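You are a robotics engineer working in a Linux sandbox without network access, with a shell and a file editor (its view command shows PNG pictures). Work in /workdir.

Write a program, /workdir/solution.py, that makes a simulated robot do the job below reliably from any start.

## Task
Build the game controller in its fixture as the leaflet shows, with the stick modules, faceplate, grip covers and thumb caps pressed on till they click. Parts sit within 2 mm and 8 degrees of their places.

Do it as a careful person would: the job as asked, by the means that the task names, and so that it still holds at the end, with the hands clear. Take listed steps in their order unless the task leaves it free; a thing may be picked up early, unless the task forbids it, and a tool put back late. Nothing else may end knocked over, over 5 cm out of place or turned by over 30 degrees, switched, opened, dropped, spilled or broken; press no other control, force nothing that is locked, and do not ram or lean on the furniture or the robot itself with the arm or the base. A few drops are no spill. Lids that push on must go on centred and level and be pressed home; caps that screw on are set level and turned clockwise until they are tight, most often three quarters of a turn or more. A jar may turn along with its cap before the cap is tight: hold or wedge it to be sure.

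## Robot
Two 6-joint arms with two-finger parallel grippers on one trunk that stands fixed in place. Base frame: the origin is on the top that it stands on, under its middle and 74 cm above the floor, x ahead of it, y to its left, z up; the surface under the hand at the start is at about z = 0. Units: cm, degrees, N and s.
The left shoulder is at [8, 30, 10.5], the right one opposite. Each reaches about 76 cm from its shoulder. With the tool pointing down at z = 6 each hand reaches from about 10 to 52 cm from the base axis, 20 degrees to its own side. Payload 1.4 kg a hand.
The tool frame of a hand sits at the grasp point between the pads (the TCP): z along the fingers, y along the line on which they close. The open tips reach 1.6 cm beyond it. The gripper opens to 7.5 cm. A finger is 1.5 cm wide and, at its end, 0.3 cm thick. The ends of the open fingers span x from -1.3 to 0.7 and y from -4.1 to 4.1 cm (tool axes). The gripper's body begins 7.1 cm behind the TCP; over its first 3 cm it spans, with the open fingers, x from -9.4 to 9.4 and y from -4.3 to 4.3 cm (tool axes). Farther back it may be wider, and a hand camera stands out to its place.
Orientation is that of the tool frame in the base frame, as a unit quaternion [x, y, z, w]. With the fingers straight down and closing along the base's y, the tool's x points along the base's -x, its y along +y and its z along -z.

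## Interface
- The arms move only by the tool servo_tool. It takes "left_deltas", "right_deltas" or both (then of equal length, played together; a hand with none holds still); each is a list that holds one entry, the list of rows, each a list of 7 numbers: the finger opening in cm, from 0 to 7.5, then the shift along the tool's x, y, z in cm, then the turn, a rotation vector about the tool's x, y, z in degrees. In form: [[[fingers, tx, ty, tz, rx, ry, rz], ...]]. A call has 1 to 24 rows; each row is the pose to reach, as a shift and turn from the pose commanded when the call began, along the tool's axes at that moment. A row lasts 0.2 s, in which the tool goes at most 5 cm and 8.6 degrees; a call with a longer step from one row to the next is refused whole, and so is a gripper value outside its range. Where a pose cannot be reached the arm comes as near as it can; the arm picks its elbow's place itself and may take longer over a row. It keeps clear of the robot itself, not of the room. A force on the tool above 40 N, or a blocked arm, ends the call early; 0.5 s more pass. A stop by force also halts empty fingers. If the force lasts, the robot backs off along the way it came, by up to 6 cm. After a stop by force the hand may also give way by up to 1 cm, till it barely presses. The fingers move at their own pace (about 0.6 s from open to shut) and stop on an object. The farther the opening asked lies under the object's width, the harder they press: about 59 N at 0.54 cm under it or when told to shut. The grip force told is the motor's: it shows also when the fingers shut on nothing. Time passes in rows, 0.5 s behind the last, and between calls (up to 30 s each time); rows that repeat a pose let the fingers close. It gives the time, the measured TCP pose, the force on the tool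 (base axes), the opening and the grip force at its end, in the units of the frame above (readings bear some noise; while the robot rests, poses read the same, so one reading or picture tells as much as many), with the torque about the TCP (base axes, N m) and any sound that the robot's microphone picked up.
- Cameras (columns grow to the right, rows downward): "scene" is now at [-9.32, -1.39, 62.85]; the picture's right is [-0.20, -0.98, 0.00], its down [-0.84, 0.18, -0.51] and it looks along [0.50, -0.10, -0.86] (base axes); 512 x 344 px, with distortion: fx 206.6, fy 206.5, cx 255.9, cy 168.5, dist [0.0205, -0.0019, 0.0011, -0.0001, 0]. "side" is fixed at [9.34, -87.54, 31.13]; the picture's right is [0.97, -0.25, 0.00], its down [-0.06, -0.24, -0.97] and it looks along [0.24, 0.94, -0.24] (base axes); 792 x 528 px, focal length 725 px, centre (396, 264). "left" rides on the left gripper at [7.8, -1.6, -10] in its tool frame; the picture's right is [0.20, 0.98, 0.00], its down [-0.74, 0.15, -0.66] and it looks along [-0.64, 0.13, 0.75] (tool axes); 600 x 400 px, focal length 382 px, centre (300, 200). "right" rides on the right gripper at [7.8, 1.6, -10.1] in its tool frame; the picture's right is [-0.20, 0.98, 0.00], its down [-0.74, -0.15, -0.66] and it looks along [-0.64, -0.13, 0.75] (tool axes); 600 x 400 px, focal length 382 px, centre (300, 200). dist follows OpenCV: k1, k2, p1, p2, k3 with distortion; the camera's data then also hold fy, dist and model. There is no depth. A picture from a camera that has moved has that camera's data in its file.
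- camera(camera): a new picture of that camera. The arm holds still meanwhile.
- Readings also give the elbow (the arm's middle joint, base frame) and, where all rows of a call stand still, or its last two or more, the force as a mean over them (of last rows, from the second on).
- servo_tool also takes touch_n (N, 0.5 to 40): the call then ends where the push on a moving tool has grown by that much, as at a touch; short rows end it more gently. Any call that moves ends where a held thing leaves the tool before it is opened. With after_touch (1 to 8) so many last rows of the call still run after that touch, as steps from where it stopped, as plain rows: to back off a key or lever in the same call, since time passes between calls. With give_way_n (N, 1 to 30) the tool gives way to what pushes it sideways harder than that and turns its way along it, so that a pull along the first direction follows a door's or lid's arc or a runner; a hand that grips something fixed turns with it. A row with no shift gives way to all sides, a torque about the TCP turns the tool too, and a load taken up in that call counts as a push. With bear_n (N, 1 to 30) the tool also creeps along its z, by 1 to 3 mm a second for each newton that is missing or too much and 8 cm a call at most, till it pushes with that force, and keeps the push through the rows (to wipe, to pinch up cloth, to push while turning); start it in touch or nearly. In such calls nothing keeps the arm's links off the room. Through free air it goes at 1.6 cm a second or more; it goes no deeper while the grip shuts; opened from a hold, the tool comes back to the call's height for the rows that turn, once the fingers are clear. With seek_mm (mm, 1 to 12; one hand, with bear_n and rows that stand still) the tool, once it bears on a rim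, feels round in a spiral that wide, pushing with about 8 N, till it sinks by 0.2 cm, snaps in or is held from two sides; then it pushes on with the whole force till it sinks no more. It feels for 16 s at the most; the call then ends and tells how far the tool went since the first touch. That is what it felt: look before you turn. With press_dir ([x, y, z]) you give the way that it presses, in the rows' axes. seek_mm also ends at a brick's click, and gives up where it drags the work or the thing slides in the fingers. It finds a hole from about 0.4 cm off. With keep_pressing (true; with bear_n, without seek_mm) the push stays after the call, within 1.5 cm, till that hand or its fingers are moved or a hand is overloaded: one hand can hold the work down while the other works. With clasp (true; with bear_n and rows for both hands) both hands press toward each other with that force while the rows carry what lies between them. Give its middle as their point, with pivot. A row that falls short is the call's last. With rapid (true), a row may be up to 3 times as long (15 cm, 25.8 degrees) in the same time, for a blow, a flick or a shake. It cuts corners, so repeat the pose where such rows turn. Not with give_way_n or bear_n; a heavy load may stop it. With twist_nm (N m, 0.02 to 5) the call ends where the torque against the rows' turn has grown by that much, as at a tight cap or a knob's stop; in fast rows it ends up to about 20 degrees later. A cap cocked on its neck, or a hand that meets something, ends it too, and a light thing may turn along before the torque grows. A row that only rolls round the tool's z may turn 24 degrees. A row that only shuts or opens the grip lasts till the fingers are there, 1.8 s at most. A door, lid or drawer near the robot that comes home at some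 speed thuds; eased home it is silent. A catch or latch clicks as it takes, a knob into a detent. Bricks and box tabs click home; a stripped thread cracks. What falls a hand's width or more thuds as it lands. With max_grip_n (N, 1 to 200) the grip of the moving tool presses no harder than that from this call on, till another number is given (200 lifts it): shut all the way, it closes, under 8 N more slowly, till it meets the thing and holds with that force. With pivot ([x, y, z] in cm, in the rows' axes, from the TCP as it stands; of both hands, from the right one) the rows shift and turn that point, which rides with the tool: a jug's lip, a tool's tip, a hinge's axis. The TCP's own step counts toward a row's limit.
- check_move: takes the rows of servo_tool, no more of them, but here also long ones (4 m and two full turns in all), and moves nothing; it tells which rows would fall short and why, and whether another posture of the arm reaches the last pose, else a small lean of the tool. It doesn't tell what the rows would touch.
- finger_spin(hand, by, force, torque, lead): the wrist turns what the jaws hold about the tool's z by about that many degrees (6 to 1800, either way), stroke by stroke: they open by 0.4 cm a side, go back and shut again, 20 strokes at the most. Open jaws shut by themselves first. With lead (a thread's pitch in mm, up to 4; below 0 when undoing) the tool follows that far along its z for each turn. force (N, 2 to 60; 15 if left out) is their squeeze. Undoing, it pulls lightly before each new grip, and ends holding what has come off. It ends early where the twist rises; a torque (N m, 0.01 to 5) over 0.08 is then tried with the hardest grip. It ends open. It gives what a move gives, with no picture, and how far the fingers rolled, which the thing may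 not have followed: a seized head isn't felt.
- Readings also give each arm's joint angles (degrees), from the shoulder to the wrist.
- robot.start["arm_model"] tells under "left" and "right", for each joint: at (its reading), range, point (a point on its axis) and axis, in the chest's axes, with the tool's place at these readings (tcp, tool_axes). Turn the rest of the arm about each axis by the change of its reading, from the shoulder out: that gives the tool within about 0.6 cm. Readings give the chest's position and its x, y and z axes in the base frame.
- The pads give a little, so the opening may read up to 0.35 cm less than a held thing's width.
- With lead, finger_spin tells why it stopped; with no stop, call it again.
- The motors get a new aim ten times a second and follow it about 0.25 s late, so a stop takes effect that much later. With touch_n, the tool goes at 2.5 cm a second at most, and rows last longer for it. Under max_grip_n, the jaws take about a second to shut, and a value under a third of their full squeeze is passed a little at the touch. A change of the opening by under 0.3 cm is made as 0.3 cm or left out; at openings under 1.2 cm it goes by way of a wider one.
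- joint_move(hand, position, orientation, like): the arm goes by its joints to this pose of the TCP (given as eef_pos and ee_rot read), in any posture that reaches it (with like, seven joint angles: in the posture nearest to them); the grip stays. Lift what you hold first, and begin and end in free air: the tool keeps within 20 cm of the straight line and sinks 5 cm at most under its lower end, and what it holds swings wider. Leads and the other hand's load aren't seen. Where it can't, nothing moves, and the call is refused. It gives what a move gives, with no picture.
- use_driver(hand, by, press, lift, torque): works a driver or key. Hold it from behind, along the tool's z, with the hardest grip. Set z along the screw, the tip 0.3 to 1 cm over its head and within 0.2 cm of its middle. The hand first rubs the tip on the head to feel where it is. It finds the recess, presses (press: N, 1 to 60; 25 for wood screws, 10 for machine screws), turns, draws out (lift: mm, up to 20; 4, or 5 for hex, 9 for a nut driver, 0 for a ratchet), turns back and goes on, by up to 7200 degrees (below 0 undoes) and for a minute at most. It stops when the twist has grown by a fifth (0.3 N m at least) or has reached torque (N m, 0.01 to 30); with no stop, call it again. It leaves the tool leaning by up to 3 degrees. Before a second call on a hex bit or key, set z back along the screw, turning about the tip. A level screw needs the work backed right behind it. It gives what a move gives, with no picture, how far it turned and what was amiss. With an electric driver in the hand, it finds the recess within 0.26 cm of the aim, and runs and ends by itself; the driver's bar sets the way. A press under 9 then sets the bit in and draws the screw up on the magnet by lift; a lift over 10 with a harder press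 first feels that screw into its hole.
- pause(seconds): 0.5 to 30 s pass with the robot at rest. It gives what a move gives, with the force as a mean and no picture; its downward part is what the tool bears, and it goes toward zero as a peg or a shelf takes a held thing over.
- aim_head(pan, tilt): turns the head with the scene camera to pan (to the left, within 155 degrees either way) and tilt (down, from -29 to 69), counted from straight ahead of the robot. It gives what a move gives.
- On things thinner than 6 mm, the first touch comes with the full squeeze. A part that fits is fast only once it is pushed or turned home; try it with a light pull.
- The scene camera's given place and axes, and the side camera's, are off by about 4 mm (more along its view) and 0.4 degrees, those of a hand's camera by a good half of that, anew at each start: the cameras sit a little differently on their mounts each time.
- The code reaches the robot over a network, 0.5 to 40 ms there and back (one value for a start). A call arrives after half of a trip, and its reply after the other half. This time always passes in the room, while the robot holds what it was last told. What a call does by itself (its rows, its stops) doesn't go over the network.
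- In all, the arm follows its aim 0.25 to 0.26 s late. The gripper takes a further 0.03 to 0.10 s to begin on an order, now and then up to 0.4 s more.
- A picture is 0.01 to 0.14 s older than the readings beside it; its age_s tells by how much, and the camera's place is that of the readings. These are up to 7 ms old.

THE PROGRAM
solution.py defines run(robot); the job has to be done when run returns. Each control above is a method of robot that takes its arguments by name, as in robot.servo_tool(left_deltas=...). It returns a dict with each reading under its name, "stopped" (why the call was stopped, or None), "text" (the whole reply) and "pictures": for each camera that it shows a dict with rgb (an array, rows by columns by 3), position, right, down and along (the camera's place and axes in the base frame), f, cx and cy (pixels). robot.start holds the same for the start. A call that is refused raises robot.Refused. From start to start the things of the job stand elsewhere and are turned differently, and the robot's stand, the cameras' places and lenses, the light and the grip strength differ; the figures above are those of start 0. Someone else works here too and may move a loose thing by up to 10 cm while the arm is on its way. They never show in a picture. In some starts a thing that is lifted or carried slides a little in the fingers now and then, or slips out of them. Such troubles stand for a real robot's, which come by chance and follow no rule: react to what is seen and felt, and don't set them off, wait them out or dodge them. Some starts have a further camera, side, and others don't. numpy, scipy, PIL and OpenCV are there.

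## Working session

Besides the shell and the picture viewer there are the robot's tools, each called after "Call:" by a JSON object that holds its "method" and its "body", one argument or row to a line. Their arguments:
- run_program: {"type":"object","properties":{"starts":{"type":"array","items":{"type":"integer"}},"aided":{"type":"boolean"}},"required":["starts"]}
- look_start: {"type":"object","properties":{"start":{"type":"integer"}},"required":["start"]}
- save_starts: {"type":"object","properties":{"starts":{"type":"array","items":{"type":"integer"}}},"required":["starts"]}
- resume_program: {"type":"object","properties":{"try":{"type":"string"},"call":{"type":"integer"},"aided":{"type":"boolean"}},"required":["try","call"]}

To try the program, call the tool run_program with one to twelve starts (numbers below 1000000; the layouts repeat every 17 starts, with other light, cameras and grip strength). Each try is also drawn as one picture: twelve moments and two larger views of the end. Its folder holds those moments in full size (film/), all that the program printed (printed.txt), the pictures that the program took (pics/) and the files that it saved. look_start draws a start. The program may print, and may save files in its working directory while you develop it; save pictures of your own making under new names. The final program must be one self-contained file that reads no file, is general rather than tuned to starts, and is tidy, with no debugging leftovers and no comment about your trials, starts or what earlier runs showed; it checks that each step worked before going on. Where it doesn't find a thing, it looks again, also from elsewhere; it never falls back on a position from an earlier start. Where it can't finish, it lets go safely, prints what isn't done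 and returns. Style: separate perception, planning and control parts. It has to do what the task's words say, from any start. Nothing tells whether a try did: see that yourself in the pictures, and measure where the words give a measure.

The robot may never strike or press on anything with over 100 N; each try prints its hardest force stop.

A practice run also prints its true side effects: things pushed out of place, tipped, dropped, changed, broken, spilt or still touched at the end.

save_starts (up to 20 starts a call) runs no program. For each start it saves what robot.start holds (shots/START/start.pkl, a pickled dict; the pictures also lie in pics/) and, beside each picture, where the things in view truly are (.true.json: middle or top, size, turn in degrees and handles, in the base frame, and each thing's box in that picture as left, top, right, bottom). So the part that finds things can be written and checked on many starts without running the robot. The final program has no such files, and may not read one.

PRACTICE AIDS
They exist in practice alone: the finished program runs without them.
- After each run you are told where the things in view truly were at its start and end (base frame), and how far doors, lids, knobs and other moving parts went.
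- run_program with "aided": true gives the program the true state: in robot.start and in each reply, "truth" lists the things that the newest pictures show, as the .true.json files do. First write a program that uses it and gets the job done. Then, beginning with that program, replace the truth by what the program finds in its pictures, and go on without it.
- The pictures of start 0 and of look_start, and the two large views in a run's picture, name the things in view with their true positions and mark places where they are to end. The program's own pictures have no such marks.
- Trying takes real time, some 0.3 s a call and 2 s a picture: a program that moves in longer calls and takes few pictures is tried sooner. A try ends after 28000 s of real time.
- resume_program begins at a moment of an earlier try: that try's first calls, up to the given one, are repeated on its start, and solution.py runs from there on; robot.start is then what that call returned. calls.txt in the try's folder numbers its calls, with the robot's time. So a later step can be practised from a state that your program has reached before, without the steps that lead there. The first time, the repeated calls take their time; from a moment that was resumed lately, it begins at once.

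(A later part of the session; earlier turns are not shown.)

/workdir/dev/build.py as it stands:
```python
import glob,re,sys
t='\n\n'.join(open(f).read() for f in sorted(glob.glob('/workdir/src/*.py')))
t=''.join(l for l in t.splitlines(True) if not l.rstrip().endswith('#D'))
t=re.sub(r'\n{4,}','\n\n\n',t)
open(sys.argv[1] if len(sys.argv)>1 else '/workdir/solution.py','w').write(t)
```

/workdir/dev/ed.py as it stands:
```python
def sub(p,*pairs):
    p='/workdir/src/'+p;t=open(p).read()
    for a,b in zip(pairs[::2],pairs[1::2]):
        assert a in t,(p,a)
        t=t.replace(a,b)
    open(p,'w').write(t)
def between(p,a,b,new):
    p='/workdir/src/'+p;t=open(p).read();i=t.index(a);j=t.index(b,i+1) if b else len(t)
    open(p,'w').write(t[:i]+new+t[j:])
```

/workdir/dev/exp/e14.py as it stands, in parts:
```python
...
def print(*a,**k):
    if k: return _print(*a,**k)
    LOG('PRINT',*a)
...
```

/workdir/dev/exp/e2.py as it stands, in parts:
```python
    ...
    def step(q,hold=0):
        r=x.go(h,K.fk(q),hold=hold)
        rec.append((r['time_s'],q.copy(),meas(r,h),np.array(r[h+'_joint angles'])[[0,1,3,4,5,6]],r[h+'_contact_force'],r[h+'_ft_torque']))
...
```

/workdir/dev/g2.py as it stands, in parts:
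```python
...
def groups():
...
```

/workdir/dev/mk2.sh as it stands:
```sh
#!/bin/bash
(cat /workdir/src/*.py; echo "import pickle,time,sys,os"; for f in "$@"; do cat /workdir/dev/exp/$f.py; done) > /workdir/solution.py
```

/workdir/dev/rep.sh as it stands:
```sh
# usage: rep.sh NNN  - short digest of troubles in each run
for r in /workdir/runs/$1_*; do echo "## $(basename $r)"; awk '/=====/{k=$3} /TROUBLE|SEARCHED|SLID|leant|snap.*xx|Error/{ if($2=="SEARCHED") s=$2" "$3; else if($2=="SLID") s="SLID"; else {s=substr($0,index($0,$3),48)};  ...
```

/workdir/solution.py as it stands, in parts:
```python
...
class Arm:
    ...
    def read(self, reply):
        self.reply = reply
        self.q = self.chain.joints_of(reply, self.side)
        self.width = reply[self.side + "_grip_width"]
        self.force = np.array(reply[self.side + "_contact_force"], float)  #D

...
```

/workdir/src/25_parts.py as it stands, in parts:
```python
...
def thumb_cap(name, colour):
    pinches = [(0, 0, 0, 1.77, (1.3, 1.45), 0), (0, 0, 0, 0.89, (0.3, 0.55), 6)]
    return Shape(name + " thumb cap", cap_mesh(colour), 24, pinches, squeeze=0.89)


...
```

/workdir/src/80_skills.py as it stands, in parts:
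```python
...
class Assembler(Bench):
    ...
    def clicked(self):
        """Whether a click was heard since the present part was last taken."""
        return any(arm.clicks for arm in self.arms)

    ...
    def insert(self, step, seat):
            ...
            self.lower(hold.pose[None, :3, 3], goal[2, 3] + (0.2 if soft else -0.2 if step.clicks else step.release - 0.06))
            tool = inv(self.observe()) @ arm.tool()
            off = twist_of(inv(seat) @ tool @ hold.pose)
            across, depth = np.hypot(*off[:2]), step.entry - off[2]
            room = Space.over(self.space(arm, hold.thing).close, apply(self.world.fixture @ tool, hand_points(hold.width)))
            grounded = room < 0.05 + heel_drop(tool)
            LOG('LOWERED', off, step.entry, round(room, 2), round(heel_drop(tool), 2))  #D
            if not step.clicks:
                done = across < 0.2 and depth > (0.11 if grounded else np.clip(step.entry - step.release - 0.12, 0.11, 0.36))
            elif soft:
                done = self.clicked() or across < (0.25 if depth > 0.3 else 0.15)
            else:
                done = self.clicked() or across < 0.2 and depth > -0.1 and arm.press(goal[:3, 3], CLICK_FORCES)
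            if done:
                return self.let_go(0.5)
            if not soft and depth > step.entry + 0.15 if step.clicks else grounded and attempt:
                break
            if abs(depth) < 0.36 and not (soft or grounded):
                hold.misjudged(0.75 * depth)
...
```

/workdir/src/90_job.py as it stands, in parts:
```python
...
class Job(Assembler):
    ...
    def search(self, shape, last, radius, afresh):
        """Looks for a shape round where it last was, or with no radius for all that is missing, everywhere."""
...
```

```bash
cat > /tmp/ms2.py <<'E'
import glob,re,collections,numpy as np,sys
rows=[]
for f in sorted(glob.glob('/workdir/runs/0[345]*/log.txt')):
    if f.split('/')[3][:3]<'036': continue
    cur=None;mv=None;k=-1
    for l in open(f):
        w=l.split()
        if '=====' in l: k=int(w[2])
        if w[1:2]==['MOVE']: mv=re.search(r'MOVE (\w+).*pitch (-?\d+) w ([\d.]+)',l).groups()
        if w[1:2]==['grip'] and mv: cur=[f.split('/')[3][2:],k,w[3],[]];rows.append(cur)
        if w[1:2]==['LOWERED'] and cur:
            v=[float(x) for x in re.findall(r'-?[\d.]+',l.split('LOWERED')[1])];cur[3].append('%.2f/%s'%(v[6]-v[2],v[7] if len(v)>7 else '?'))
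        if w[1:2]==['CHECK'] and cur and cur[3] and len(cur)==4: cur.append('z'+re.findall(r'-?[\d.]+',l.split('[')[1])[2])
for ks in ((0,1),(3,4)):
  print(ks)
  for r in rows:
    if r[1] in ks and r[3] and (len(r[3])>1 or float(r[3][0].split('/')[0])<.27): print('  ',r[0],r[1],r[2],*r[3],*r[4:])
  print(np.percentile([float(r[3][0].split('/')[0]) for r in rows if r[1] in ks and r[3]],[5,10,25,50,75,90]))
E
python3 /tmp/ms2.py
```

```text
(0, 1)
   7_start69 1 1.6 0.24/? z0.05
   7_start70 0 1.6 0.15/? 0.09/? 0.04/? 0.01/? -0.50/?
   7_start70 0 2.09 0.24/? z0.11
   2_start1 0 1.6 0.26/0.16 z-0.01
   2_start1 1 1.6 0.26/0.21 z-0.01
   2_start17 0 1.6 0.20/0.41 0.36/0.1 z0.03
   2_start3 1 1.6 0.23/0.1 z0.01
   2_start6 0 2.09 0.24/0.16 z0.05
   6_start1020 0 2.09 0.19/0.04 z0.01
   8_start1026 0 1.6 0.25/0.18 z0.01
   9_start1033 1 1.6 0.20/0.37 0.36/0.04 z0.05
   0_start1044 0 1.6 0.26/0.26 z0.02
   0_start1044 1 1.6 0.26/0.28 z0.
   0_start1045 0 2.09 0.21/0.1 0.09/0.05 0.02/0.06 -0.02/0.06 0.00/0.06
   0_start1045 0 1.6 0.26/0.24 z-0.01
   0_start1045 1 1.6 0.21/0.12 0.06/0.12 0.19/0.13 0.04/0.13 0.05/0.07
   0_start1048 1 1.6 0.19/0.26 0.07/0.25 0.36/0.01 z0.07
[0.2   0.218 0.26  0.33  0.38  0.44 ]
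(3, 4)
   7_start102 3 1.33 0.18/? 0.69/? z0.
   7_start70 3 1.33 0.10/? 0.51/? z-0.03
   7_start71 3 1.33 0.24/? 0.53/? z-0.05
   7_start84 4 1.33 0.30/? 0.60/? z-0.05
   0_start101 4 1.33 0.31/0.73 0.71/0.1 z-0.03
   0_start87 3 1.33 -0.06/1.3 0.65/0.64 z-0.
   0_start90 3 2.42 0.04/0.88 0.71/0.17 z0.02
   2_start1 3 1.33 0.08/0.94 0.60/0.37 z-0.
   2_start17 3 1.33 0.18/1.17 0.50/0.72 z-0.05
   2_start21 3 2.42 0.21/0.62 0.55/0.12 z0.
   8_start1030 3 1.33 0.14/1.23 0.69/0.57 z0.02
   8_start1053 4 1.33 0.04/1.08 0.00/1.09 -0.03/1.12 -0.03/1.15 -0.01/1.15
   1_start1044 3 1.33 0.17/0.91 0.61/0.34 z-0.04
[0.081 0.171 0.455 0.695 0.76  0.839]
```

```bash
cd /workdir/dev; cat > /tmp/e.py <<'E'
from ed import *
sub('80_skills.py','depth > (0.11 if grounded else np.clip(step.entry - step.release - 0.12, 0.11, 0.36))','depth > (0.12 if grounded or step.entry < 0.5 else 0.36)')
E
PYTHONPATH=. python3 /tmp/e.py; cd ..; awk '/===== 18/{p=1} p' runs/050_start1048/log.txt | grep -v "trim\|track" | cut -c1-140 | head -50; echo; awk '/===== 17/{p=1} /===== 18/{p=0} p' runs/050_start1054/log.txt | grep -v "trim\|track" | cut -c1-140
```

```text
1192 ===== 18 purple thumb cap
1201 inspect 0.9 [ 0.02  0.14 -0.  ] 0.0
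1202 MOVE right 0.2 [ 34.08 -30.79   1.11] pitch -10 w 1.77  4.0 gap 11.1 0  0
1205 follow 0.82 [-0.04 -0.05 -0.04 -0.04  0.04  0.27] [-0.26 -0.16  3.61] 3.9699999999999998
1208 follow 0.77 [-0.01 -0.02 -0.03 -0.    0.07  0.1 ] [0.13 0.02 1.65] 3.9699999999999998
1211 grip 1.61 1.77 0.4
1212 hold 0.72 [ 0.21  0.    0.11 -0.09 -0.34  0.04]
1231 SLID 0.18 0.34 0.05 [-0.    0.02 -0.83 -0.12  0.   -0.  ]
1231 TROUBLE the purple thumb cap has slid too far in the fingers
1231 MISHAP 
1231 PRINT Starting again on the purple thumb cap: the purple thumb cap has slid too far in the fingers
1235 TROUBLE the purple thumb cap has slid too far in the fingers
1254 inspect 0.02 [-0.47 -2.21  0.75] 0.0
1267 LOOKED 3 0
1267 LOOKED 3 0
1267 SEARCHED 13 [] []
1294 LOOKED 8 3
1294 TROUBLE the left arm has no free way
1298 LOOKED 9 3
1298 SEARCHED 25 [] []
1355 LOOKED 17 15
1368 TROUBLE the right arm has no free way
1379 LOOKED 24 3
1379 SEARCHED None [array([ 34.17, -31.01,   1.11])] []
1387 inspect 0.89 [-0.13  0.11 -0.  ] 0.0
1388 MOVE right 3.2 [ 34.05 -30.9    1.11] pitch 10 w 1.77  4.0 gap 9.0 0  0
1391 follow 0.86 [ 0.01 -0.05 -0.01  0.03  0.07 -0.15] [ 0.52 -0.12  3.55] 3.9699999999999998
1393 follow 0.84 [-0.    0.09 -0.02  0.08  0.06  0.17] [ 0.07 -0.08  1.5 ] 3.9699999999999998
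1394 grip 0.98 1.77 18.1
1395 hold 0.62 [ 0.05 -0.09  0.02  0.14 -0.02 -0.04]
1396 TROUBLE the fingers missed the purple thumb cap
1396 MISHAP 
1396 PRINT Starting again on the purple thumb cap: the fingers missed the purple thumb cap
1405 inspect 0.91 [-0.02 -0.02  0.03] 0.0
1406 MOVE right 5.2 [ 34.04 -30.88   1.11] pitch -10 w 1.77  4.0 gap 10.4 0  0
1409 follow 0.81 [-0.07 -0.08 -0.04 -0.04  0.06  0.76] [-0.25 -0.04  3.54] 3.9699999999999998
1411 follow 0.78 [-0.02  0.11 -0.03  0.04  0.08 -0.07] [0.12 0.03 1.68] 3.9699999999999998
1414 grip 1.61 1.77 1.2
1415 hold 0.75 [-0.03 -0.    0.03 -0.19 -0.05  0.12]
1437 LOWERED [-0.06 -0.03  0.21  0.16  1.83 -0.69] 0.7 0.57
1441 CHECK 0.78 0.98 [ 0.   -0.    0.07  0.49 -0.08  0.12] [0.78 0.69]
1456 PUSH [-0.04  0.01  0.13]
1457   >> heard: snap
1457 press 12 [-0.4  1.2 12.3]
1458 PUSHED True [-0.01  0.06  0.04]

1131 ===== 17 orange thumb cap
1139 inspect 0.94 [-0.04  0.04  0.01] 0.0
1140 MOVE left 0.0 [18.45 -6.34  1.12] pitch -10 w 1.77  4.0 gap 9.4 0  0
1143 follow 0.88 [-0.09  0.02 -0.    0.01 -0.   -0.01] [-0.33  0.04  3.71] 3.9699999999999998
1145 follow 0.87 [-0.06 -0.03 -0.03 -0.    0.02  0.01] [-0.01  0.05  1.77] 3.9699999999999998
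1147 grip 1.41 1.77 3.9
1148 hold 0.71 [-0.04  0.    0.02  0.1   0.09  0.03]
1152 SLID 0.56 0.68 0.21 [-0.    0.06  0.14 -0.3  -0.   -0.  ]
1152 SLID 0.56 0.69 0.27 [-0.    0.06  0.13 -0.09 -0.   -0.  ]
1166 LOWERED [ 0.05  0.02  0.07  0.46 -0.91 -0.12] 0.7 0.3
1167   >> heard: snap
```

```bash
cat > /tmp/cs.py <<'E'
import glob,re
rows=[]
for f in sorted(glob.glob('/workdir/runs/0[345]*/log.txt')):
    if f.split('/')[3][:3]<'036': continue
    cur=None;k=-1
    for l in open(f):
        w=l.split()
        if '=====' in l: k=int(w[2]);cur=None
        if k<17: continue
        if w[1:2]==['MOVE']: p=re.search(r'pitch (-?\d+)',l)[1]
        if w[1:2]==['grip']: cur=[float(w[4]),w[2],w[3],p,f.split('/')[3][2:],''];rows.append(cur)
        if cur and w[1] in('SLID','LOWERED','TROUBLE'): cur[5]+=w[1][0]
        if cur and 'snap' in l: cur[5]+='!'
        if cur and w[1]=='PUSH': cur[5]+='P'
for r in sorted(rows): print(*r,end=' | ')
E
python3 /tmp/cs.py
```

```text
0.1 1.78 1.77 0 9_start1032 LP! | 0.2 1.6 1.77 10 2_start1 T | 0.4 1.61 1.77 -10 0_start1048 STTTT | 0.9 1.58 1.77 -10 8_start1029 LP! | 0.9 1.61 1.77 -10 9_start1032 LP! | 1.0 1.58 1.77 -10 0_start1039 LP! | 1.0 1.6 1.77 -10 0_start1054 L!P | 1.0 1.6 1.77 -10 7_start71 SSLP! | 1.1 1.58 1.77 -10 2_start6 LP! | 1.1 1.58 1.77 -10 2_start6 LP! | 1.1 1.61 1.77 -10 0_start87 LP! | 1.1 1.62 1.77 10 0_start90 SLP! | 1.2 1.6 1.77 -10 2_start1 T | 1.2 1.6 1.77 -10 2_start3 LP! | 1.2 1.6 1.77 -2 2_start3 SLL | 1.2 1.61 1.77 -10 0_start1048 LP! | 1.2 1.61 1.77 -10 7_start69 LP! | 1.3 1.56 1.77 -10 0_start76 SLP! | 1.4 1.61 1.77 -10 0_start1039 LP! | 1.4 1.62 1.77 -8 0_start75 LSLSSLP! | 1.4 1.64 1.77 -23 0_start79 LP! | 1.5 1.55 1.77 -18 2_start6  | 1.5 1.56 1.77 -10 1_start101 LP! | 1.5 1.56 1.77 -10 8_start1053 LP! | 1.5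 1.6 1.77 -10 0_start90 LP! | 1.5 1.61 1.77 -10 0_start1048 LP! | 1.6 1.55 1.77 -10 8_start1030 LP! | 1.6 1.57 1.77 -30 0_start1070 SSLP! | 1.6 1.58 1.77 -10 0_start79 LP! | 1.6 1.58 1.77 -10 1_start101 LP! | 1.6 1.58 1.77 -30 8_start1026 SSSLP! | 1.6 1.6 1.77 -9 8_start1029 LP! | 1.7 1.58 1.77 -10 0_start76 LP! | 1.7 1.58 1.77 -10 9_start1033 LP! | 1.7 1.58 1.77 10 8_start1026 LP! | 1.7 1.62 1.77 -10 0_start1045 LP! | 1.7 1.62 1.77 -10 0_start1045 LP! | 1.8 1.54 1.77 -10 7_start69 L!P | 1.8 1.56 1.77 -10 8_start1053 LP! | 1.9 1.55 1.77 -30 2_start6 T | 1.9 1.57 1.77 -10 7_start78 LP! | 1.9 1.58 1.77 0 7_start71 LP! | 2.0 1.57 1.77 -10 0_start1070 LP! | 2.0 1.6 1.77 -10 0_start75 SSLP! | 2.2 1.51 1.77 23 7_start78 SSLP! | 2.2 1.61 1.77 -10 9_start1033 L | 2.5 1.43 1.77 -10 7_start102 LP! | 3.0 1.43 1.77 -10 0_start87 LP! | 3.3 1.43 1.77 -10 8_start1030 L!P | 3.4 1.43 1.77 -10 7_start102 SL! | 3.9 1.41 1.77 -10 0_start1054 SSL! | 7.2 1.67 1.77 25 9_start1033 LP! | 7.9 1.66 1.77 14 2_start1 SSLP! | 8.4 1.7 1.77 16 2_start1 SLP! | 18.1 0.97 1.77 -10 0_start1045 T | 18.1 0.98 1.77 10 0_start1048 T | 18.4 0.97 1.77 -10 0_start79 T | 19.1 0.97 1.77 -10 0_start90 T | 19.3 0.94 1.77 -10 2_start6 T | 20.0 1.63 1.77 15 2_start3 LP! | 
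```

```bash
cd /workdir/dev; sed -i 's/squeeze=0.89/squeeze=0.85/' ../src/25_parts.py; ./mk2.sh x e14; python3 -c "import ast;ast.parse(open('../solution.py').read())"
```

```text
(no output)
```

Call:
{"method": "run_program", "body": {
  "starts": [1061,1062,1056,1065,1087,1059]
}}

```text
start 1061: the program ran to its end; ended at 1467 s after 1284 calls; force stops 0; side effects: none; picture: runs/053_start1061/film.png
truly, at the start (base frame, cm): battery pack middle [23.4, 20.1, 0.5], turned -112.0 degrees; main circuit board middle [41.6, 7.2, 1.8], turned -90.0 degrees; rumble motor middle [44.0, -11.4, 0.7], turned 77.0 degrees; shoulder button middle [16.8, -3.0, 0.8], turned 57.0 degrees; rumble motor middle [35.2, 24.4, 0.7], turned 95.0 degrees; shoulder button middle [25.5, 26.2, 0.8], turned 25.0 degrees; yellow face button middle [53.8, -43.4, 0.9], turned -63.0 degrees; blue face button middle [47.3, -17.7, 0.9], turned -63.0 degrees; green face button middle [29.6, -30.7, 1.3], turned 128.0 degrees; direction pad middle [36.6, -53.0, 1.0], turned -82.0 degrees; centre button middle [16.6, -29.6, 0.8], turned 73.0 degrees; white faceplate middle [40.9, -39.2, 1.5], turned -90.0 degrees; orange stick module middle [19.8, -9.5, 1.1], turned -16.0 degrees; orange thumb cap middle [42.2, -25.0, 0.9], turned -176.0 degrees; left grip cover middle [53.6, 11.6, 1.0], turned 129.0 degrees; purple stick module middle [31.7, 8.8, 1.5], turned 126.0 degrees
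truly, at the end (base frame, cm): battery pack middle [32.7, -16.0, 2.0], turned -91.0 degrees; main circuit board middle [32.9, -16.0, 3.0], turned -91.0 degrees; rumble motor middle [28.6, -22.4, 2.9], turned -91.0 degrees; shoulder button middle [36.2, -20.1, 2.8], turned -91.0 degrees; rumble motor middle [28.8, -9.4, 2.9], turned -91.0 degrees; shoulder button middle [36.3, -12.1, 2.8], turned -91.0 degrees; yellow face button middle [34.5, -21.3, 4.4], turned -34.0 degrees; blue face button middle [32.1, -21.3, 4.4], turned -120.0 degrees; green face button middle [33.3, -20.1, 4.4], turned 160.0 degrees; direction pad middle [33.5, -10.7, 4.5], turned 89.0 degrees; centre button middle [34.6, -16.1, 4.3], turned -91.0 degrees; white faceplate middle [33.3, -16.0, 3.8], turned -91.0 degrees; orange stick module middle [32.1, -14.0, 3.8], turned -92.0 degrees; orange thumb cap middle [32.1, -13.9, 5.0], turned 171.0 degrees; left grip cover middle [28.5, -9.8, 3.7], turned -90.0 degrees; purple stick module middle [32.0, -18.2, 3.8], turned -91.0 degrees
done
795 813 MB

start 1062: the program ran to its end; ended at 1564 s after 1373 calls; force stops 0; side effects: none; picture: runs/053_start1062/film.png
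truly, at the start (base frame, cm): battery pack middle [36.2, 15.2, 0.5], turned 178.0 degrees; main circuit board middle [36.6, 32.2, 1.8], turned -90.0 degrees; rumble motor middle [42.5, 16.6, 0.7], turned -51.0 degrees; shoulder button middle [31.1, 20.9, 0.8], turned 110.0 degrees; rumble motor middle [10.2, 15.8, 0.7], turned 101.0 degrees; shoulder button middle [44.9, 23.8, 0.8], turned -5.0 degrees; yellow face button middle [38.6, 4.7, 0.9], turned -142.0 degrees; red face button middle [7.5, 1.4, 0.9], turned 96.0 degrees; blue face button middle [26.8, -19.9, 1.3], turned -176.0 degrees; green face button middle [16.1, -20.6, 0.9], turned 136.0 degrees; direction pad middle [19.4, -9.7, 1.4], turned 22.0 degrees; centre button middle [26.2, -3.4, 0.8], turned 16.0 degrees; white faceplate middle [35.9, -14.2, 1.5], turned -90.0 degrees; orange stick module middle [12.8, 26.1, 1.1], turned -9.0 degrees; orange thumb cap middle [12.9, -7.1, 0.9], turned 124.0 degrees; left grip cover middle [48.6, 37.2, 1.0], turned 73.0 degrees
truly, at the end (base frame, cm): battery pack middle [27.7, 9.0, 2.0], turned 90.0 degrees; main circuit board middle [27.9, 9.1, 3.0], turned -90.0 degrees; rumble motor middle [23.7, 2.5, 2.9], turned -90.0 degrees; shoulder button middle [31.2, 5.1, 2.8], turned -90.0 degrees; rumble motor middle [23.7, 15.6, 2.9], turned -90.0 degrees; shoulder button middle [31.2, 13.1, 2.8], turned -90.0 degrees; yellow face button middle [29.6, 3.8, 4.4], turned -154.0 degrees; red face button middle [28.4, 2.6, 4.4], turned -98.0 degrees; blue face button middle [27.2, 3.8, 4.4], turned -87.0 degrees; green face button middle [28.4, 5.0, 4.4], turned -75.0 degrees; direction pad middle [28.4, 14.4, 4.5], turned -90.0 degrees; centre button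 middle [29.6, 9.1, 4.3], turned 90.0 degrees; white faceplate middle [28.3, 9.1, 3.8], turned -90.0 degrees; orange stick module middle [27.1, 11.1, 3.8], turned -90.0 degrees; orange thumb cap middle [27.1, 11.2, 5.0], turned 32.0 degrees; left grip cover middle [23.4, 15.2, 3.7], turned -91.0 degrees
done
896 782 MB

start 1056: the program ran to its end; ended at 1542 s after 1318 calls; force stops 0; side effects: none; picture: runs/053_start1056/film.png
truly, at the start (base frame, cm): battery pack middle [13.1, 6.0, 0.5], turned 175.0 degrees; main circuit board middle [41.6, 7.2, 1.8], turned -90.0 degrees; rumble motor middle [19.3, 8.5, 0.7], turned -59.0 degrees; shoulder button middle [17.0, -20.3, 0.8], turned 124.0 degrees; rumble motor middle [41.0, 20.2, 0.7], turned -75.0 degrees; shoulder button middle [48.3, -1.7, 0.8], turned -51.0 degrees; yellow face button middle [43.2, -15.1, 0.9], turned -99.0 degrees; red face button middle [26.2, -47.5, 1.3], turned 12.0 degrees; blue face button middle [15.3, -41.9, 0.9], turned 74.0 degrees; green face button middle [31.2, -42.7, 1.3], turned 89.0 degrees; direction pad middle [46.7, -9.3, 1.0], turned -107.0 degrees; centre button middle [15.9, -51.2, 0.8], turned 99.0 degrees; white faceplate middle [40.9, -39.2, 1.5], turned -90.0 degrees; orange stick module middle [62.1, -1.1, 1.1], turned 152.0 degrees; orange thumb cap middle [20.8, -8.0, 0.9], turned -170.0 degrees; left grip cover middle [26.4, -0.2, 1.4], turned 37.0 degrees
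truly, at the end (base frame, cm): battery pack middle [32.7, -16.1, 2.0], turned 90.0 degrees; main circuit board middle [32.9, -16.1, 3.0], turned -90.0 degrees; rumble motor middle [28.6, -22.5, 2.9], turned -91.0 degrees; shoulder button middle [36.2, -12.1, 2.8], turned -90.0 degrees; rumble motor middle [28.7, -9.5, 2.9], turned -90.0 degrees; shoulder button middle [36.2, -20.1, 2.8], turned -90.0 degrees; yellow face button middle [34.6, -21.4, 4.4], turned 42.0 degrees; red face button middle [33.3, -22.6, 4.4], turned -154.0 degrees; blue face button middle [32.1, -21.4, 4.4], turned -168.0 degrees; green face button middle [33.4, -20.2, 4.4], turned 119.0 degrees; direction pad middle [33.4, -10.8, 4.5], turned 180.0 degrees; centre button middle [34.6, -16.1, 4.3], turned -90.0 degrees; white faceplate middle [33.2, -16.0, 3.8], turned -90.0 degrees; orange stick module middle [32.1, -14.1, 3.8], turned -91.0 degrees; orange thumb cap middle [32.1, -14.0, 5.0], turned 68.0 degrees; left grip cover middle [28.4, -9.8, 3.7], turned -91.0 degrees
done
847 818 MB

start 1065: the program ran to its end; ended at 1500 s after 1300 calls; force stops 0; side effects: none; picture: runs/053_start1065/film.png
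truly, at the start (base frame, cm): battery pack middle [30.4, 32.1, 0.9], turned 171.0 degrees; main circuit board middle [41.6, 27.2, 1.8], turned -90.0 degrees; rumble motor middle [16.9, 31.3, 0.7], turned -149.0 degrees; shoulder button middle [16.8, 17.3, 0.8], turned 162.0 degrees; rumble motor middle [15.3, 23.3, 0.7], turned -77.0 degrees; shoulder button middle [27.7, -7.9, 0.8], turned 74.0 degrees; yellow face button middle [12.4, -16.0, 0.9], turned -78.0 degrees; red face button middle [14.0, -24.6, 0.9], turned 28.0 degrees; blue face button middle [26.8, -26.4, 1.3], turned -2.0 degrees; green face button middle [19.9, -22.0, 0.9], turned -120.0 degrees; direction pad middle [10.3, -10.9, 1.0], turned 19.0 degrees; centre button middle [48.4, -25.4, 0.8], turned 138.0 degrees; white faceplate middle [40.0, -18.0, 1.5], turned 83.0 degrees; orange stick module middle [17.3, 9.4, 1.1], turned 36.0 degrees; orange thumb cap middle [52.8, -31.4, 0.9], turned 89.0 degrees; left grip cover middle [56.2, 28.4, 1.0], turned -143.0 degrees
truly, at the end (base frame, cm): battery pack middle [32.7, 4.0, 2.0], turned -90.0 degrees; main circuit board middle [32.9, 4.1, 3.0], turned -90.0 degrees; rumble motor middle [28.7, 10.5, 2.9], turned -90.0 degrees; shoulder button middle [36.2, 8.0, 2.8], turned -90.0 degrees; rumble motor middle [28.7, -2.4, 2.9], turned -91.0 degrees; shoulder button middle [36.2, 0.1, 2.8], turned -90.0 degrees; yellow face button middle [34.6, -1.3, 4.4], turned -43.0 degrees; red face button middle [33.4, -2.4, 4.4], turned 136.0 degrees; blue face button middle [32.2, -1.3, 4.4], turned 87.0 degrees; green face button middle [33.4, -0.1, 4.4], turned 60.0 degrees; direction pad middle [33.4, 9.3, 4.5], turned -90.0 degrees; centre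 button middle [34.6, 4.1, 4.3], turned -90.0 degrees; white faceplate middle [33.2, 4.0, 3.8], turned -90.0 degrees; orange stick module middle [32.1, 6.1, 3.8], turned -90.0 degrees; orange thumb cap middle [32.1, 6.2, 5.0], turned 136.0 degrees; left grip cover middle [28.4, 10.2, 3.7], turned -90.0 degrees
done
831 779 MB

start 1087: the program ran to its end; ended at 1347 s after 1188 calls; force stops 0; side effects: none; picture: runs/053_start1087/film.png
truly, at the start (base frame, cm): battery pack middle [30.7, 13.8, 0.9], turned -56.0 degrees; main circuit board middle [41.0, 11.9, 1.8], turned -91.0 degrees; rumble motor middle [19.6, 25.5, 0.7], turned 169.0 degrees; shoulder button middle [49.2, -5.9, 0.8], turned 150.0 degrees; rumble motor middle [10.1, 15.8, 0.7], turned -73.0 degrees; shoulder button middle [37.5, 26.8, 0.8], turned 59.0 degrees; yellow face button middle [22.6, -21.1, 0.9], turned 22.0 degrees; red face button middle [19.8, -8.9, 0.9], turned -162.0 degrees; blue face button middle [47.2, -20.1, 0.9], turned -143.0 degrees; green face button middle [20.4, -45.5, 0.9], turned -46.0 degrees; direction pad middle [12.6, -23.2, 1.0], turned -130.0 degrees; centre button middle [17.3, -26.6, 0.8], turned -148.0 degrees; white faceplate middle [40.9, -34.2, 1.5], turned -90.0 degrees; orange stick module middle [19.2, 13.3, 1.1], turned -78.0 degrees; orange thumb cap middle [18.5, -23.2, 0.9], turned 8.0 degrees; left grip cover middle [43.3, 29.4, 1.0], turned 120.0 degrees
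truly, at the end (base frame, cm): battery pack middle [32.7, -11.0, 2.0], turned -90.0 degrees; main circuit board middle [32.9, -11.1, 3.0], turned -90.0 degrees; rumble motor middle [28.7, -4.6, 2.9], turned -90.0 degrees; shoulder button middle [36.2, -15.1, 2.8], turned -90.0 degrees; rumble motor middle [28.6, -17.5, 2.9], turned -90.0 degrees; shoulder button middle [36.2, -7.1, 2.8], turned -90.0 degrees; yellow face button middle [34.6, -16.4, 4.4], turned 6.0 degrees; red face button middle [33.3, -17.6, 4.4], turned -88.0 degrees; blue face button middle [32.1, -16.4, 4.4], turned -87.0 degrees; green face button middle [33.3, -15.2, 4.4], turned 0.0 degrees; direction pad middle [33.4, -5.8, 4.5], turned 180.0 degrees; centre button middle [34.6, -11.1, 4.3], turned -90.0 degrees; white faceplate middle [33.2, -11.1, 3.8], turned -90.0 degrees; orange stick module middle [32.1, -9.1, 3.8], turned -90.0 degrees; orange thumb cap middle [32.1, -9.0, 5.0], turned -38.0 degrees; left grip cover middle [28.4, -4.8, 3.7], turned -90.0 degrees
done
728 747 MB

start 1059: the program ran to its end; ended at 1259 s after 1084 calls; force stops 0; side effects: none; picture: runs/053_start1059/film.png
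truly, at the start (base frame, cm): battery pack middle [49.4, -25.3, 0.5], turned 113.0 degrees; main circuit board middle [44.8, 6.1, 1.8], turned -92.0 degrees; rumble motor middle [37.6, 18.5, 0.7], turned -53.0 degrees; shoulder button middle [34.9, 11.6, 1.2], turned 33.0 degrees; rumble motor middle [20.5, -3.4, 0.7], turned -122.0 degrees; shoulder button middle [17.8, -33.5, 0.8], turned -23.0 degrees; yellow face button middle [42.5, -18.0, 0.9], turned -119.0 degrees; red face button middle [37.8, -49.9, 1.3], turned -11.0 degrees; blue face button middle [50.7, -45.6, 1.3], turned -109.0 degrees; green face button middle [45.8, -37.0, 1.3], turned 159.0 degrees; direction pad middle [20.9, -41.0, 1.0], turned -149.0 degrees; centre button middle [50.3, -18.9, 0.8], turned 131.0 degrees; white faceplate middle [16.5, -16.3, 1.1], turned 65.0 degrees; orange stick module middle [15.4, 1.1, 1.1], turned -41.0 degrees; orange thumb cap middle [39.1, -40.6, 1.3], turned 91.0 degrees; left grip cover middle [16.8, 13.4, 1.0], turned 172.0 degrees
truly, at the end (base frame, cm): battery pack middle [32.6, -16.1, 2.0], turned 90.0 degrees; main circuit board middle [32.9, -16.0, 3.0], turned -90.0 degrees; rumble motor middle [28.7, -9.5, 2.9], turned -90.0 degrees; shoulder button middle [36.2, -20.0, 2.8], turned -90.0 degrees; rumble motor middle [28.7, -22.5, 2.9], turned -90.0 degrees; shoulder button middle [36.2, -12.0, 2.8], turned -90.0 degrees; yellow face button middle [34.6, -21.3, 4.4], turned 63.0 degrees; red face button middle [33.4, -22.5, 4.4], turned 52.0 degrees; blue face button middle [32.2, -21.3, 4.4], turned 25.0 degrees; green face button middle [33.4, -20.1, 4.4], turned 175.0 degrees; direction pad middle [33.3, -10.7, 4.5], turned -90.0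 degrees; centre button middle [34.5, -16.0, 4.3], turned -90.0 degrees; white faceplate middle [33.2, -16.0, 3.8], turned -90.0 degrees; orange stick module middle [32.0, -14.0, 3.8], turned -91.0 degrees; orange thumb cap middle [32.0, -13.9, 5.0], turned -131.0 degrees; left grip cover middle [28.4, -9.8, 3.7], turned -90.0 degrees
done
715 757 MB
```

```bash
cd /workdir; bash dev/rep.sh 053 900
```

```text
## 053_start1056
@168 the left arm has no free way; 1@266 SLID; 1@266 SLID; 3@333 the right arm has no free way; 6@502 the fingers missed the orange stick module; 13@916 SLID; 15@991 SLID; 17@1055 SLID; 17@1057 SLID; 17@1091 SEARCHED 13; 17@1227 SLID; 17@1227 SLID; 18@1297 SLID; 
## 053_start1059
@173 the left arm has no free way; 8@583 SLID; 8@583 SLID; 12@773 SLID; 13@808 SLID; 13@810 SLID; 14@856 SLID; 15@904 SLID; 15@904 SLID; 
## 053_start1061
3@369 the left arm has no free way; 6@591 the right arm has no free way; 6@612 SLID; 10@834 SLID; 10@834 SLID; 15@1067 SLID; 15@1067 SLID; 
## 053_start1062
@122 the right arm has no free way; @179 the right arm has no free way; @179 the right arm has no free way; 0@309 SLID; 0@309 SLID; 2@424 SLID; 2@424 SLID; 2@426 SLID; 4@503 SLID; 5@577 the left arm was stopped: stopped in row 20 (lef; 5@592 SEARCHED 13; 8@842 SLID; 8@842 SLID; 8@857 SLID; 9@896 SLID; 9@908 SLID; 11@976 SLID; 11@976 SLID; 12@1012 the right arm has no free way; 13@1085 SLID; 15@1143 the centre button is not seen where it was; 15@1162 SEARCHED 13; 15@1187 SLID; 15@1201 SLID; 15@1201 SLID; 
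## 053_start1065
0@219 SLID; 1@273 SLID; 1@273 SLID; 4@508 SLID; 9@760 SLID; 9@760 SLID; 13@1000 SLID; 13@1000 SLID; 14@1035 SLID; 15@1095 SLID; 
## 053_start1087
5@432 SLID; 11@696 the right arm has no free way; 12@781 SLID; 16@915 the right arm has no free way; 16@919 the right arm has no free way; 17@1052 the right arm has no free way; 17@1084 SLID; 17@1084 SLID; 
```

```bash
cd /workdir; L(){ echo "#### $1 $2"; awk "/===== $2 /{p=1} /===== $(($2+1)) /{p=0} p" runs/$1/log.txt | grep -v "trim\|track\|MISHAP\|PRINT\|fall short" | cut -c1-${3:-140}; }; L 053_start1062 5 200; L 053_start1056 6; L 053_start1056 17; L 053_start1062 15
```

```text
#### 053_start1062 5
559 ===== 5 circuit board
565 inspect 0.79 [0.   0.04 0.01] 0.5
566 MOVE left 1.6 [36.75 31.7   1.63] pitch 0 w 4.33  6.5 gap 16.2 0  0
569 follow 0.81 [ 0.02 -0.07 -0.06  0.18  0.07 -0.27] [-0.83  0.39  3.17] 6.53
571 follow 0.73 [ 0.    0.1   0.01  0.03 -0.15  0.26] [-0.8   0.27  1.13] 6.53
572 grip 4.27 4.33 26.4
573 hold 0.74 [-0.03 -0.02  0.03 -0.17  0.24  0.02]
576   >> stopped in row 20 (left hand): the held thing left the tool; the commanded pose is now the measured one
577 TROUBLE the left arm was stopped: stopped in row 20 (left hand): the held thing left the tool; the commanded pose is now the measured one
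592 LOOKED 3 0
592 LOOKED 3 0
592 SEARCHED 13 [array([27.45,  8.43,  4.05])] []
598 inspect 0.77 [-0.06  0.06 -0.02] 0.6
598 CHECK 0.17 0.73 [ 0.05  0.04  0.07 -2.04  0.39  1.13] [0.17 0.15 0.12 0.14 0.16 0.13]
598 CHECK 0.33 0.86 [-0.25  0.03  0.62  2.77  0.62 -2.08] [0.33 0.25 0.23 0.23 0.24 0.23]
599 MOVE right 4.1 [27.39  8.5   4.02] pitch 0 w 4.33  6.5 gap 12.7 0  0
602 follow 0.83 [ 0.07  0.   -0.02 -0.26  0.09  0.  ] [-0.96 -0.17  3.43] 6.53
606 follow 0.8 [ 0.01 -0.01  0.02  0.01  0.07 -0.05] [-0.98 -0.16  0.74] 5.53
611 grip 4.25 4.33 27.4
612 hold 0.8 [ 0.01  0.    0.07  0.18 -0.05 -0.15]
637 LOWERED [ 0.01 -0.05  0.53 -0.51  0.81 -0.04] 1.03 0.32 0.0
641 CHECK 0.82 0.66 [-0.   -0.04  0.02 -0.03  0.1  -0.03] [0.82 0.74]
#### 053_start1056 6
480 ===== 6 orange stick module
488 inspect 0.73 [ 0.    0.09 -0.01] 0.1
489 MOVE left 15.7 [62.5  -0.44  0.58] pitch 45 w 1.58  3.8 gap 23.1 0 [19.78  4.27] 0
492 follow 0.64 [-0.03  0.1  -0.11 -0.04  0.08  0.39] [2.37 0.23 3.88] 3.7800000000000002
495 follow 0.58 [ 0.08  0.11 -0.04  0.    0.    0.61] [0.55 0.25 2.06] 3.7800000000000002
500 grip 1.97 1.58 27.1
501 hold 0.56 [-0.13 -0.12 -0.    0.04  0.46 -0.49]
502 TROUBLE the fingers missed the orange stick module
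511 inspect 0.75 [ 0.01 -0.03  0.15] 0.1
512 MOVE left 19.7 [62.56 -0.26  0.58] pitch 45 w 1.58  3.8 gap 23.1 0 [19.78  4.27] 0
515 follow 0.66 [-0.11 -0.12 -0.12 -0.06  0.06 -0.  ] [ 2.18 -0.12  3.85] 3.7800000000000002
518 follow 0.59 [ 0.02  0.02 -0.03 -0.    0.    0.55] [0.48 0.05 2.09] 3.7800000000000002
520 grip 1.5 1.58 26.4
521 hold 0.58 [-0.04 -0.03  0.14  0.03 -0.38 -0.19]
548 inspect 0.75 [ 0.04  0.08 -0.16] 0.1
549 MOVE right 0.3 [20.36  3.79  0.62] pitch -10 w 1.58  3.8 gap 11.0 0  0
552 follow 0.8 [ 0.01 -0.03  0.02  0.03 -0.05 -0.08] [-0.36  0.05  4.09] 3.7800000000000002
554 follow 0.77 [-0.01  0.01  0.01  0.06 -0.05  0.06] [-0.    0.23  1.72] 3.7800000000000002
556 grip 1.51 1.58 26.5
557 hold 0.74 [ 0.   -0.04  0.08 -0.12  0.1   0.05]
576 LOWERED [-0.02 -0.    0.05 -0.48  0.27 -0.41] 0.3 0.46 0.08
577 press 12 [-1.1 -0.2 11.3]
578   >> heard: snap
578 press 20 [ 0.2  0.7 17.3]
#### 053_start1056 17
1035 ===== 17 orange thumb cap
1041 inspect 0.92 [ 0.06 -0.06  0.02] 0.0
1042 MOVE right 0.0 [21.24 -7.26  1.12] pitch -10 w 1.77  4.0 gap 10.6 0  0
1045 follow 0.89 [-0.06 -0.   -0.    0.01 -0.02  0.09] [-0.21  0.1   3.47] 3.9699999999999998
1047 follow 0.85 [ 0.05 -0.07 -0.   -0.03 -0.    0.02] [-0.2   0.01  1.46] 3.9699999999999998
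1050 grip 1.53 1.77 1.8
1051 hold 0.8 [ 0.01 -0.01  0.04 -0.09  0.52  0.14]
1055 SLID 0.57 0.75 -0.1 [ 0.   -0.14  0.07 -6.69 -0.01  0.01]
1057 SLID 0.47 0.59 0.26 [ 0.   -0.05  0.1  -3.69 -0.01  0.  ]
1069 LOWERED [ 0.03  0.05  0.71  1.16 -0.41 -0.84] 0.7 0.84 0.16
1073 CHECK 0.56 0.55 [  0.02  -0.01   0.53 -11.35   2.29  -0.23] [ 0.36  0.03  0.25 -0.01  0.42  0.04]
1079 inspect 0.36 [-0.37 -0.64 -0.01] 69.3
1079 CHECK 0.51 0.54 [  0.02  -0.01   0.44 -13.41   1.31  -0.05] [ 0.35 -0.02 -0.03 -0.01  0.36  0.03]
1079 CHECK 0.31 0.42 [-0.   -0.02 -0.13 -1.95  1.37  0.01] [ 0.21  0.01 -0.03  0.1   0.05 -0.  ]
1091 LOOKED 3 0
1091 LOOKED 3 0
1091 SEARCHED 13 [array([ 31.84, -14.43,   5.67])] []
1097 inspect 0.51 [ 0.2   0.51 -0.1 ] 80.3
1097 CHECK 0.27 0.63 [ -0.03  -0.06   0.78  -4.48 -14.34  -0.87] [0.15 0.15 0.14 0.01 0.02 0.17]
1097 CHECK 0.56 0.37 [ 0.06  0.01  0.8  -1.35 13.43  0.06] [0.18 0.1  0.13 0.24 0.   0.14]
1100 MOVE right 12.6 [ 32.04 -13.92   5.57] pitch 50 w 1.77  4.0 gap 10.6 0  0
1103 follow 0.72 [-0.1   0.1   0.04  0.25  0.63 -0.36] [ 1.51 -0.11  3.3 ] 3.9699999999999998
1108 follow 0.64 [ 0.05  0.01 -0.03  0.06  0.02 -0.02] [-0.23 -0.24  1.58] 2.9699999999999998
1113 grip 1.68 1.77 10.5
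1114 hold 0.55 [-0.04  0.01  0.04  0.01 -0.03 -0.01]
1130 LOWERED [-0.15 -0.02  0.12  0.75  1.67  0.87] 0.7 0.5 0.23
1134 CHECK 0.6 0.75 [ 0.    0.01  0.66 -2.31  8.83  0.16] [0.44 0.35 0.29 0.5  0.32 0.15]
1140 inspect 0.7 [-0.08 -0.14 -0.05] 71.4
1140 CHECK 0.23 0.8 [-0.01 -0.   -0.15  1.3  -1.47  0.06] [0.23 0.17 0.19 0.03 0.1  0.19]
1140 CHECK 0.54 0.89 [ 0.02  0.    0.45 14.99  2.84  0.23] [0.31 0.23 0.44 0.29 0.13 0.14]
1141 MOVE right 11.5 [ 32.37 -13.35   5.39] pitch -31 w 1.77  4.0 gap 16.3 0 [15.25 -0.25] 0
1144 follow 0.56 [-0.05  0.09  0.05 -0.14 -0.13  0.13] [-1.13 -0.05  3.54] 3.9699999999999998
1147 follow 0.6 [ 0.04 -0.07  0.05 -0.31 -0.13 -0.08] [0.13 0.14 1.4 ] 2.9699999999999998
1149 grip 1.67 1.77 8.0
1150 hold 0.44 [ 0.08 -0.08  0.02  0.29 -1.06 -0.51]
1181 inspect 0.78 [-0.02  0.12 -0.04] 72.8
1182 MOVE left 9.9 [15.81  0.81  0.79] pitch 33 w 1.77  4.0 gap 6.4 0 [19.75  4.25] 0
1185 follow 0.86 [ 0.04 -0.11  0.09 -0.04 -0.01  0.27] [1.14 0.06 3.87] 3.9699999999999998
1188 follow 0.94 [-0.2   0.02  0.03  0.    0.01  0.33] [-0.23  0.02  1.47] 3.9699999999999998
1191 grip 1.53 1.77 2.0
1192 hold 0.78 [-0.01  0.01  0.03 -0.05  0.07  0.09]
1211 inspect 0.93 [ 0.01 -0.01 -0.35] 0.0
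1212 MOVE left 4.0 [19.53  4.46  1.14] pitch -10 w 1.77  4.0 gap 9.8 0  0
1215 follow 0.86 [-0.03  0.03  0.    0.02 -0.03 -0.05] [-0.26 -0.05  3.4 ] 3.9699999999999998
1217 follow 0.86 [ 0.01  0.01  0.01 -0.01 -0.01  0.18] [-0.09 -0.07  1.57] 3.9699999999999998
1222 grip 1.53 1.77 1.4
1223 hold 0.77 [ 0.01 -0.    0.03  0.09 -0.04 -0.01]
1227 SLID 0.6 0.7 0.33 [-0.    0.07  0.11  0.76  0.    0.  ]
1227 SLID 0.6 0.71 0.34 [-0.    0.07  0.12  0.48  0.    0.  ]
1238 LOWERED [ 0.02  0.02  0.19 -0.11 -0.83 -1.94] 0.7 0.43 0.07
1242 CHECK 0.89 0.96 [ 0.01 -0.    0.07 -0.06  0.12 -0.17] [0.89 0.75]
1256 PUSH [0.03 0.01 0.07]
1257   >> heard: snap
1257 press 12 [ 0.1 -0.3 11.6]
1258 PUSHED True [ 0.03  0.02 -0.  ]
#### 053_start1062 15
1133 ===== 15 centre button
1139 inspect 0.46 [ 0.05 -0.03 -0.05] 3.2
1140 MOVE left 2.5 [26.14 -3.24  0.88] pitch -3 w 0.84  3.0 gap 7.9 0  0
1143 follow 0.35 [ 0.02 -0.1  -0.04 -0.54  0.42 -0.76] [ 0.02 -0.02  3.82] 3.04
1143 TROUBLE the centre button is not seen where it was
1152 inspect 0.19 [-0.04 -0.12  0.3 ] 87.4
1162 LOOKED 3 0
1162 LOOKED 3 0
1162 SEARCHED 13 [array([26.22, -3.14,  0.78])] [(array([29.29,  9.25,  4.82]), 0.47), (array([20.2 , -8.9 ,  1.19]), 0.35), (array([ 19.3 ,
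1168 inspect 0.56 [-0.06 -0.08  0.01] 0.0
1170 MOVE left 3.7 [26.16 -3.22  0.8 ] pitch 0 w 1.74  3.9 gap 4.3 0  0
1173 follow 0.65 [-0.02 -0.05  0.01 -0.06 -0.01 -0.38] [ 0.09 -0.01  3.81] 3.94
1175 follow 0.56 [ 0.01  0.01 -0.02 -0.12 -0.04 -0.26] [-0.   -0.01  2.11] 3.94
1180 grip 1.69 1.74 26.1
1181 hold 0.57 [ 0.08 -0.01  0.11  0.02 -0.88 -0.14]
1187 SLID 0.58 0.67 0.27 [-0.03 -0.   -0.04  0.    4.58  0.01]
1201 SLID 0.5 0.63 0.2 [-0.06  0.   -0.02  0.    2.79  0.01]
1201 SLID 0.5 0.75 0.18 [ 0.17 -0.   -0.   -0.02 -8.28 -0.  ]
1201 LOWERED [ 0.2   0.03  0.21  1.84 -6.54  0.19] 1.25 0.07 0.0
1205 CHECK 0.88 0.85 [-0.01 -0.   -0.01  0.02 -1.14  0.08] [0.88 0.82 0.29]
```

```bash
cat > /tmp/cs2.py <<'E'
import glob,re
rows=[]
for f in sorted(glob.glob('/workdir/runs/0[345]*/log.txt')):
    if f.split('/')[3][:3]<'036': continue
    cur=None;k=-1
    for l in open(f):
        w=l.split()
        if '=====' in l: k=int(w[2]);cur=None
        if k<17: continue
        if w[1:2]==['LOWERED']:
            v=[float(x) for x in re.findall(r'-?[\d.]+',l.split('LOWERED')[1])];cur=[v[2],v[0],v[1],f.split('/')[3][1:],''];rows.append(cur)
        if cur and w[1]=='CHECK' and 'z' not in cur[4]: cur[4]+='z'+re.findall(r'-?[\d.]+',l.split('[')[1])[2]
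        if cur and 'snap' in l: cur[4]+='!'
        if cur and w[1]=='PUSH': cur[4]+='P'
        if cur and w[1]=='MOVE': cur[4]+='M';cur=None
for r in sorted(rows)[-22:]: print(*r)
print(len(rows))
E
python3 /tmp/cs2.py
```

```text
0.21 -0.06 -0.03 50_start1048 z0.07P!
0.21 0.01 0.02 40_start87 z0.03P!
0.21 0.04 0.07 50_start1054 z0.03!P
0.23 -0.03 0.02 48_start1026 z0.02P!
0.23 0.01 0.03 53_start1062 z-0.02P!
0.24 0.04 0.0 49_start1033 z-0.01P!
0.26 0.03 0.13 40_start90 z0.03P!
0.28 0.08 0.1 42_start1 z0.09P!
0.29 -0.06 -0.0 50_start1070 z0.06P!
0.29 -0.03 0.06 50_start1048 z0.08P!
0.3 0.04 0.17 42_start1 z0.18P!
0.31 -0.03 -0.02 48_start1053 z-0.02P!
0.31 -0.01 0.05 42_start3 z0.04P!
0.32 0.01 0.54 40_start75 
0.33 0.1 0.24 40_start75 
0.34 0.06 0.02 37_start78 z0.02P!
0.35 0.02 0.03 48_start1053 z-0.05P!
0.4 -0.03 0.07 42_start3 z0.67M
0.41 0.01 0.15 42_start3 
0.42 0.0 0.03 53_start1061 z0.04P!
0.56 -0.01 0.01 49_start1033 z-0.5M
0.71 0.03 0.05 53_start1056 z0.53M
67
```

```bash
cd /workdir/dev; cat > /tmp/e.py <<'E'
from ed import *
sub('80_skills.py','done = self.clicked() or across < (0.25 if depth > 0.3 else 0.15)','done = self.clicked() or across < 0.25 and depth > 0.32')
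E
PYTHONPATH=. python3 /tmp/e.py; ./mk2.sh x e14; python3 build.py /workdir/dev/final_v3.py
```

```text
(no output)
```

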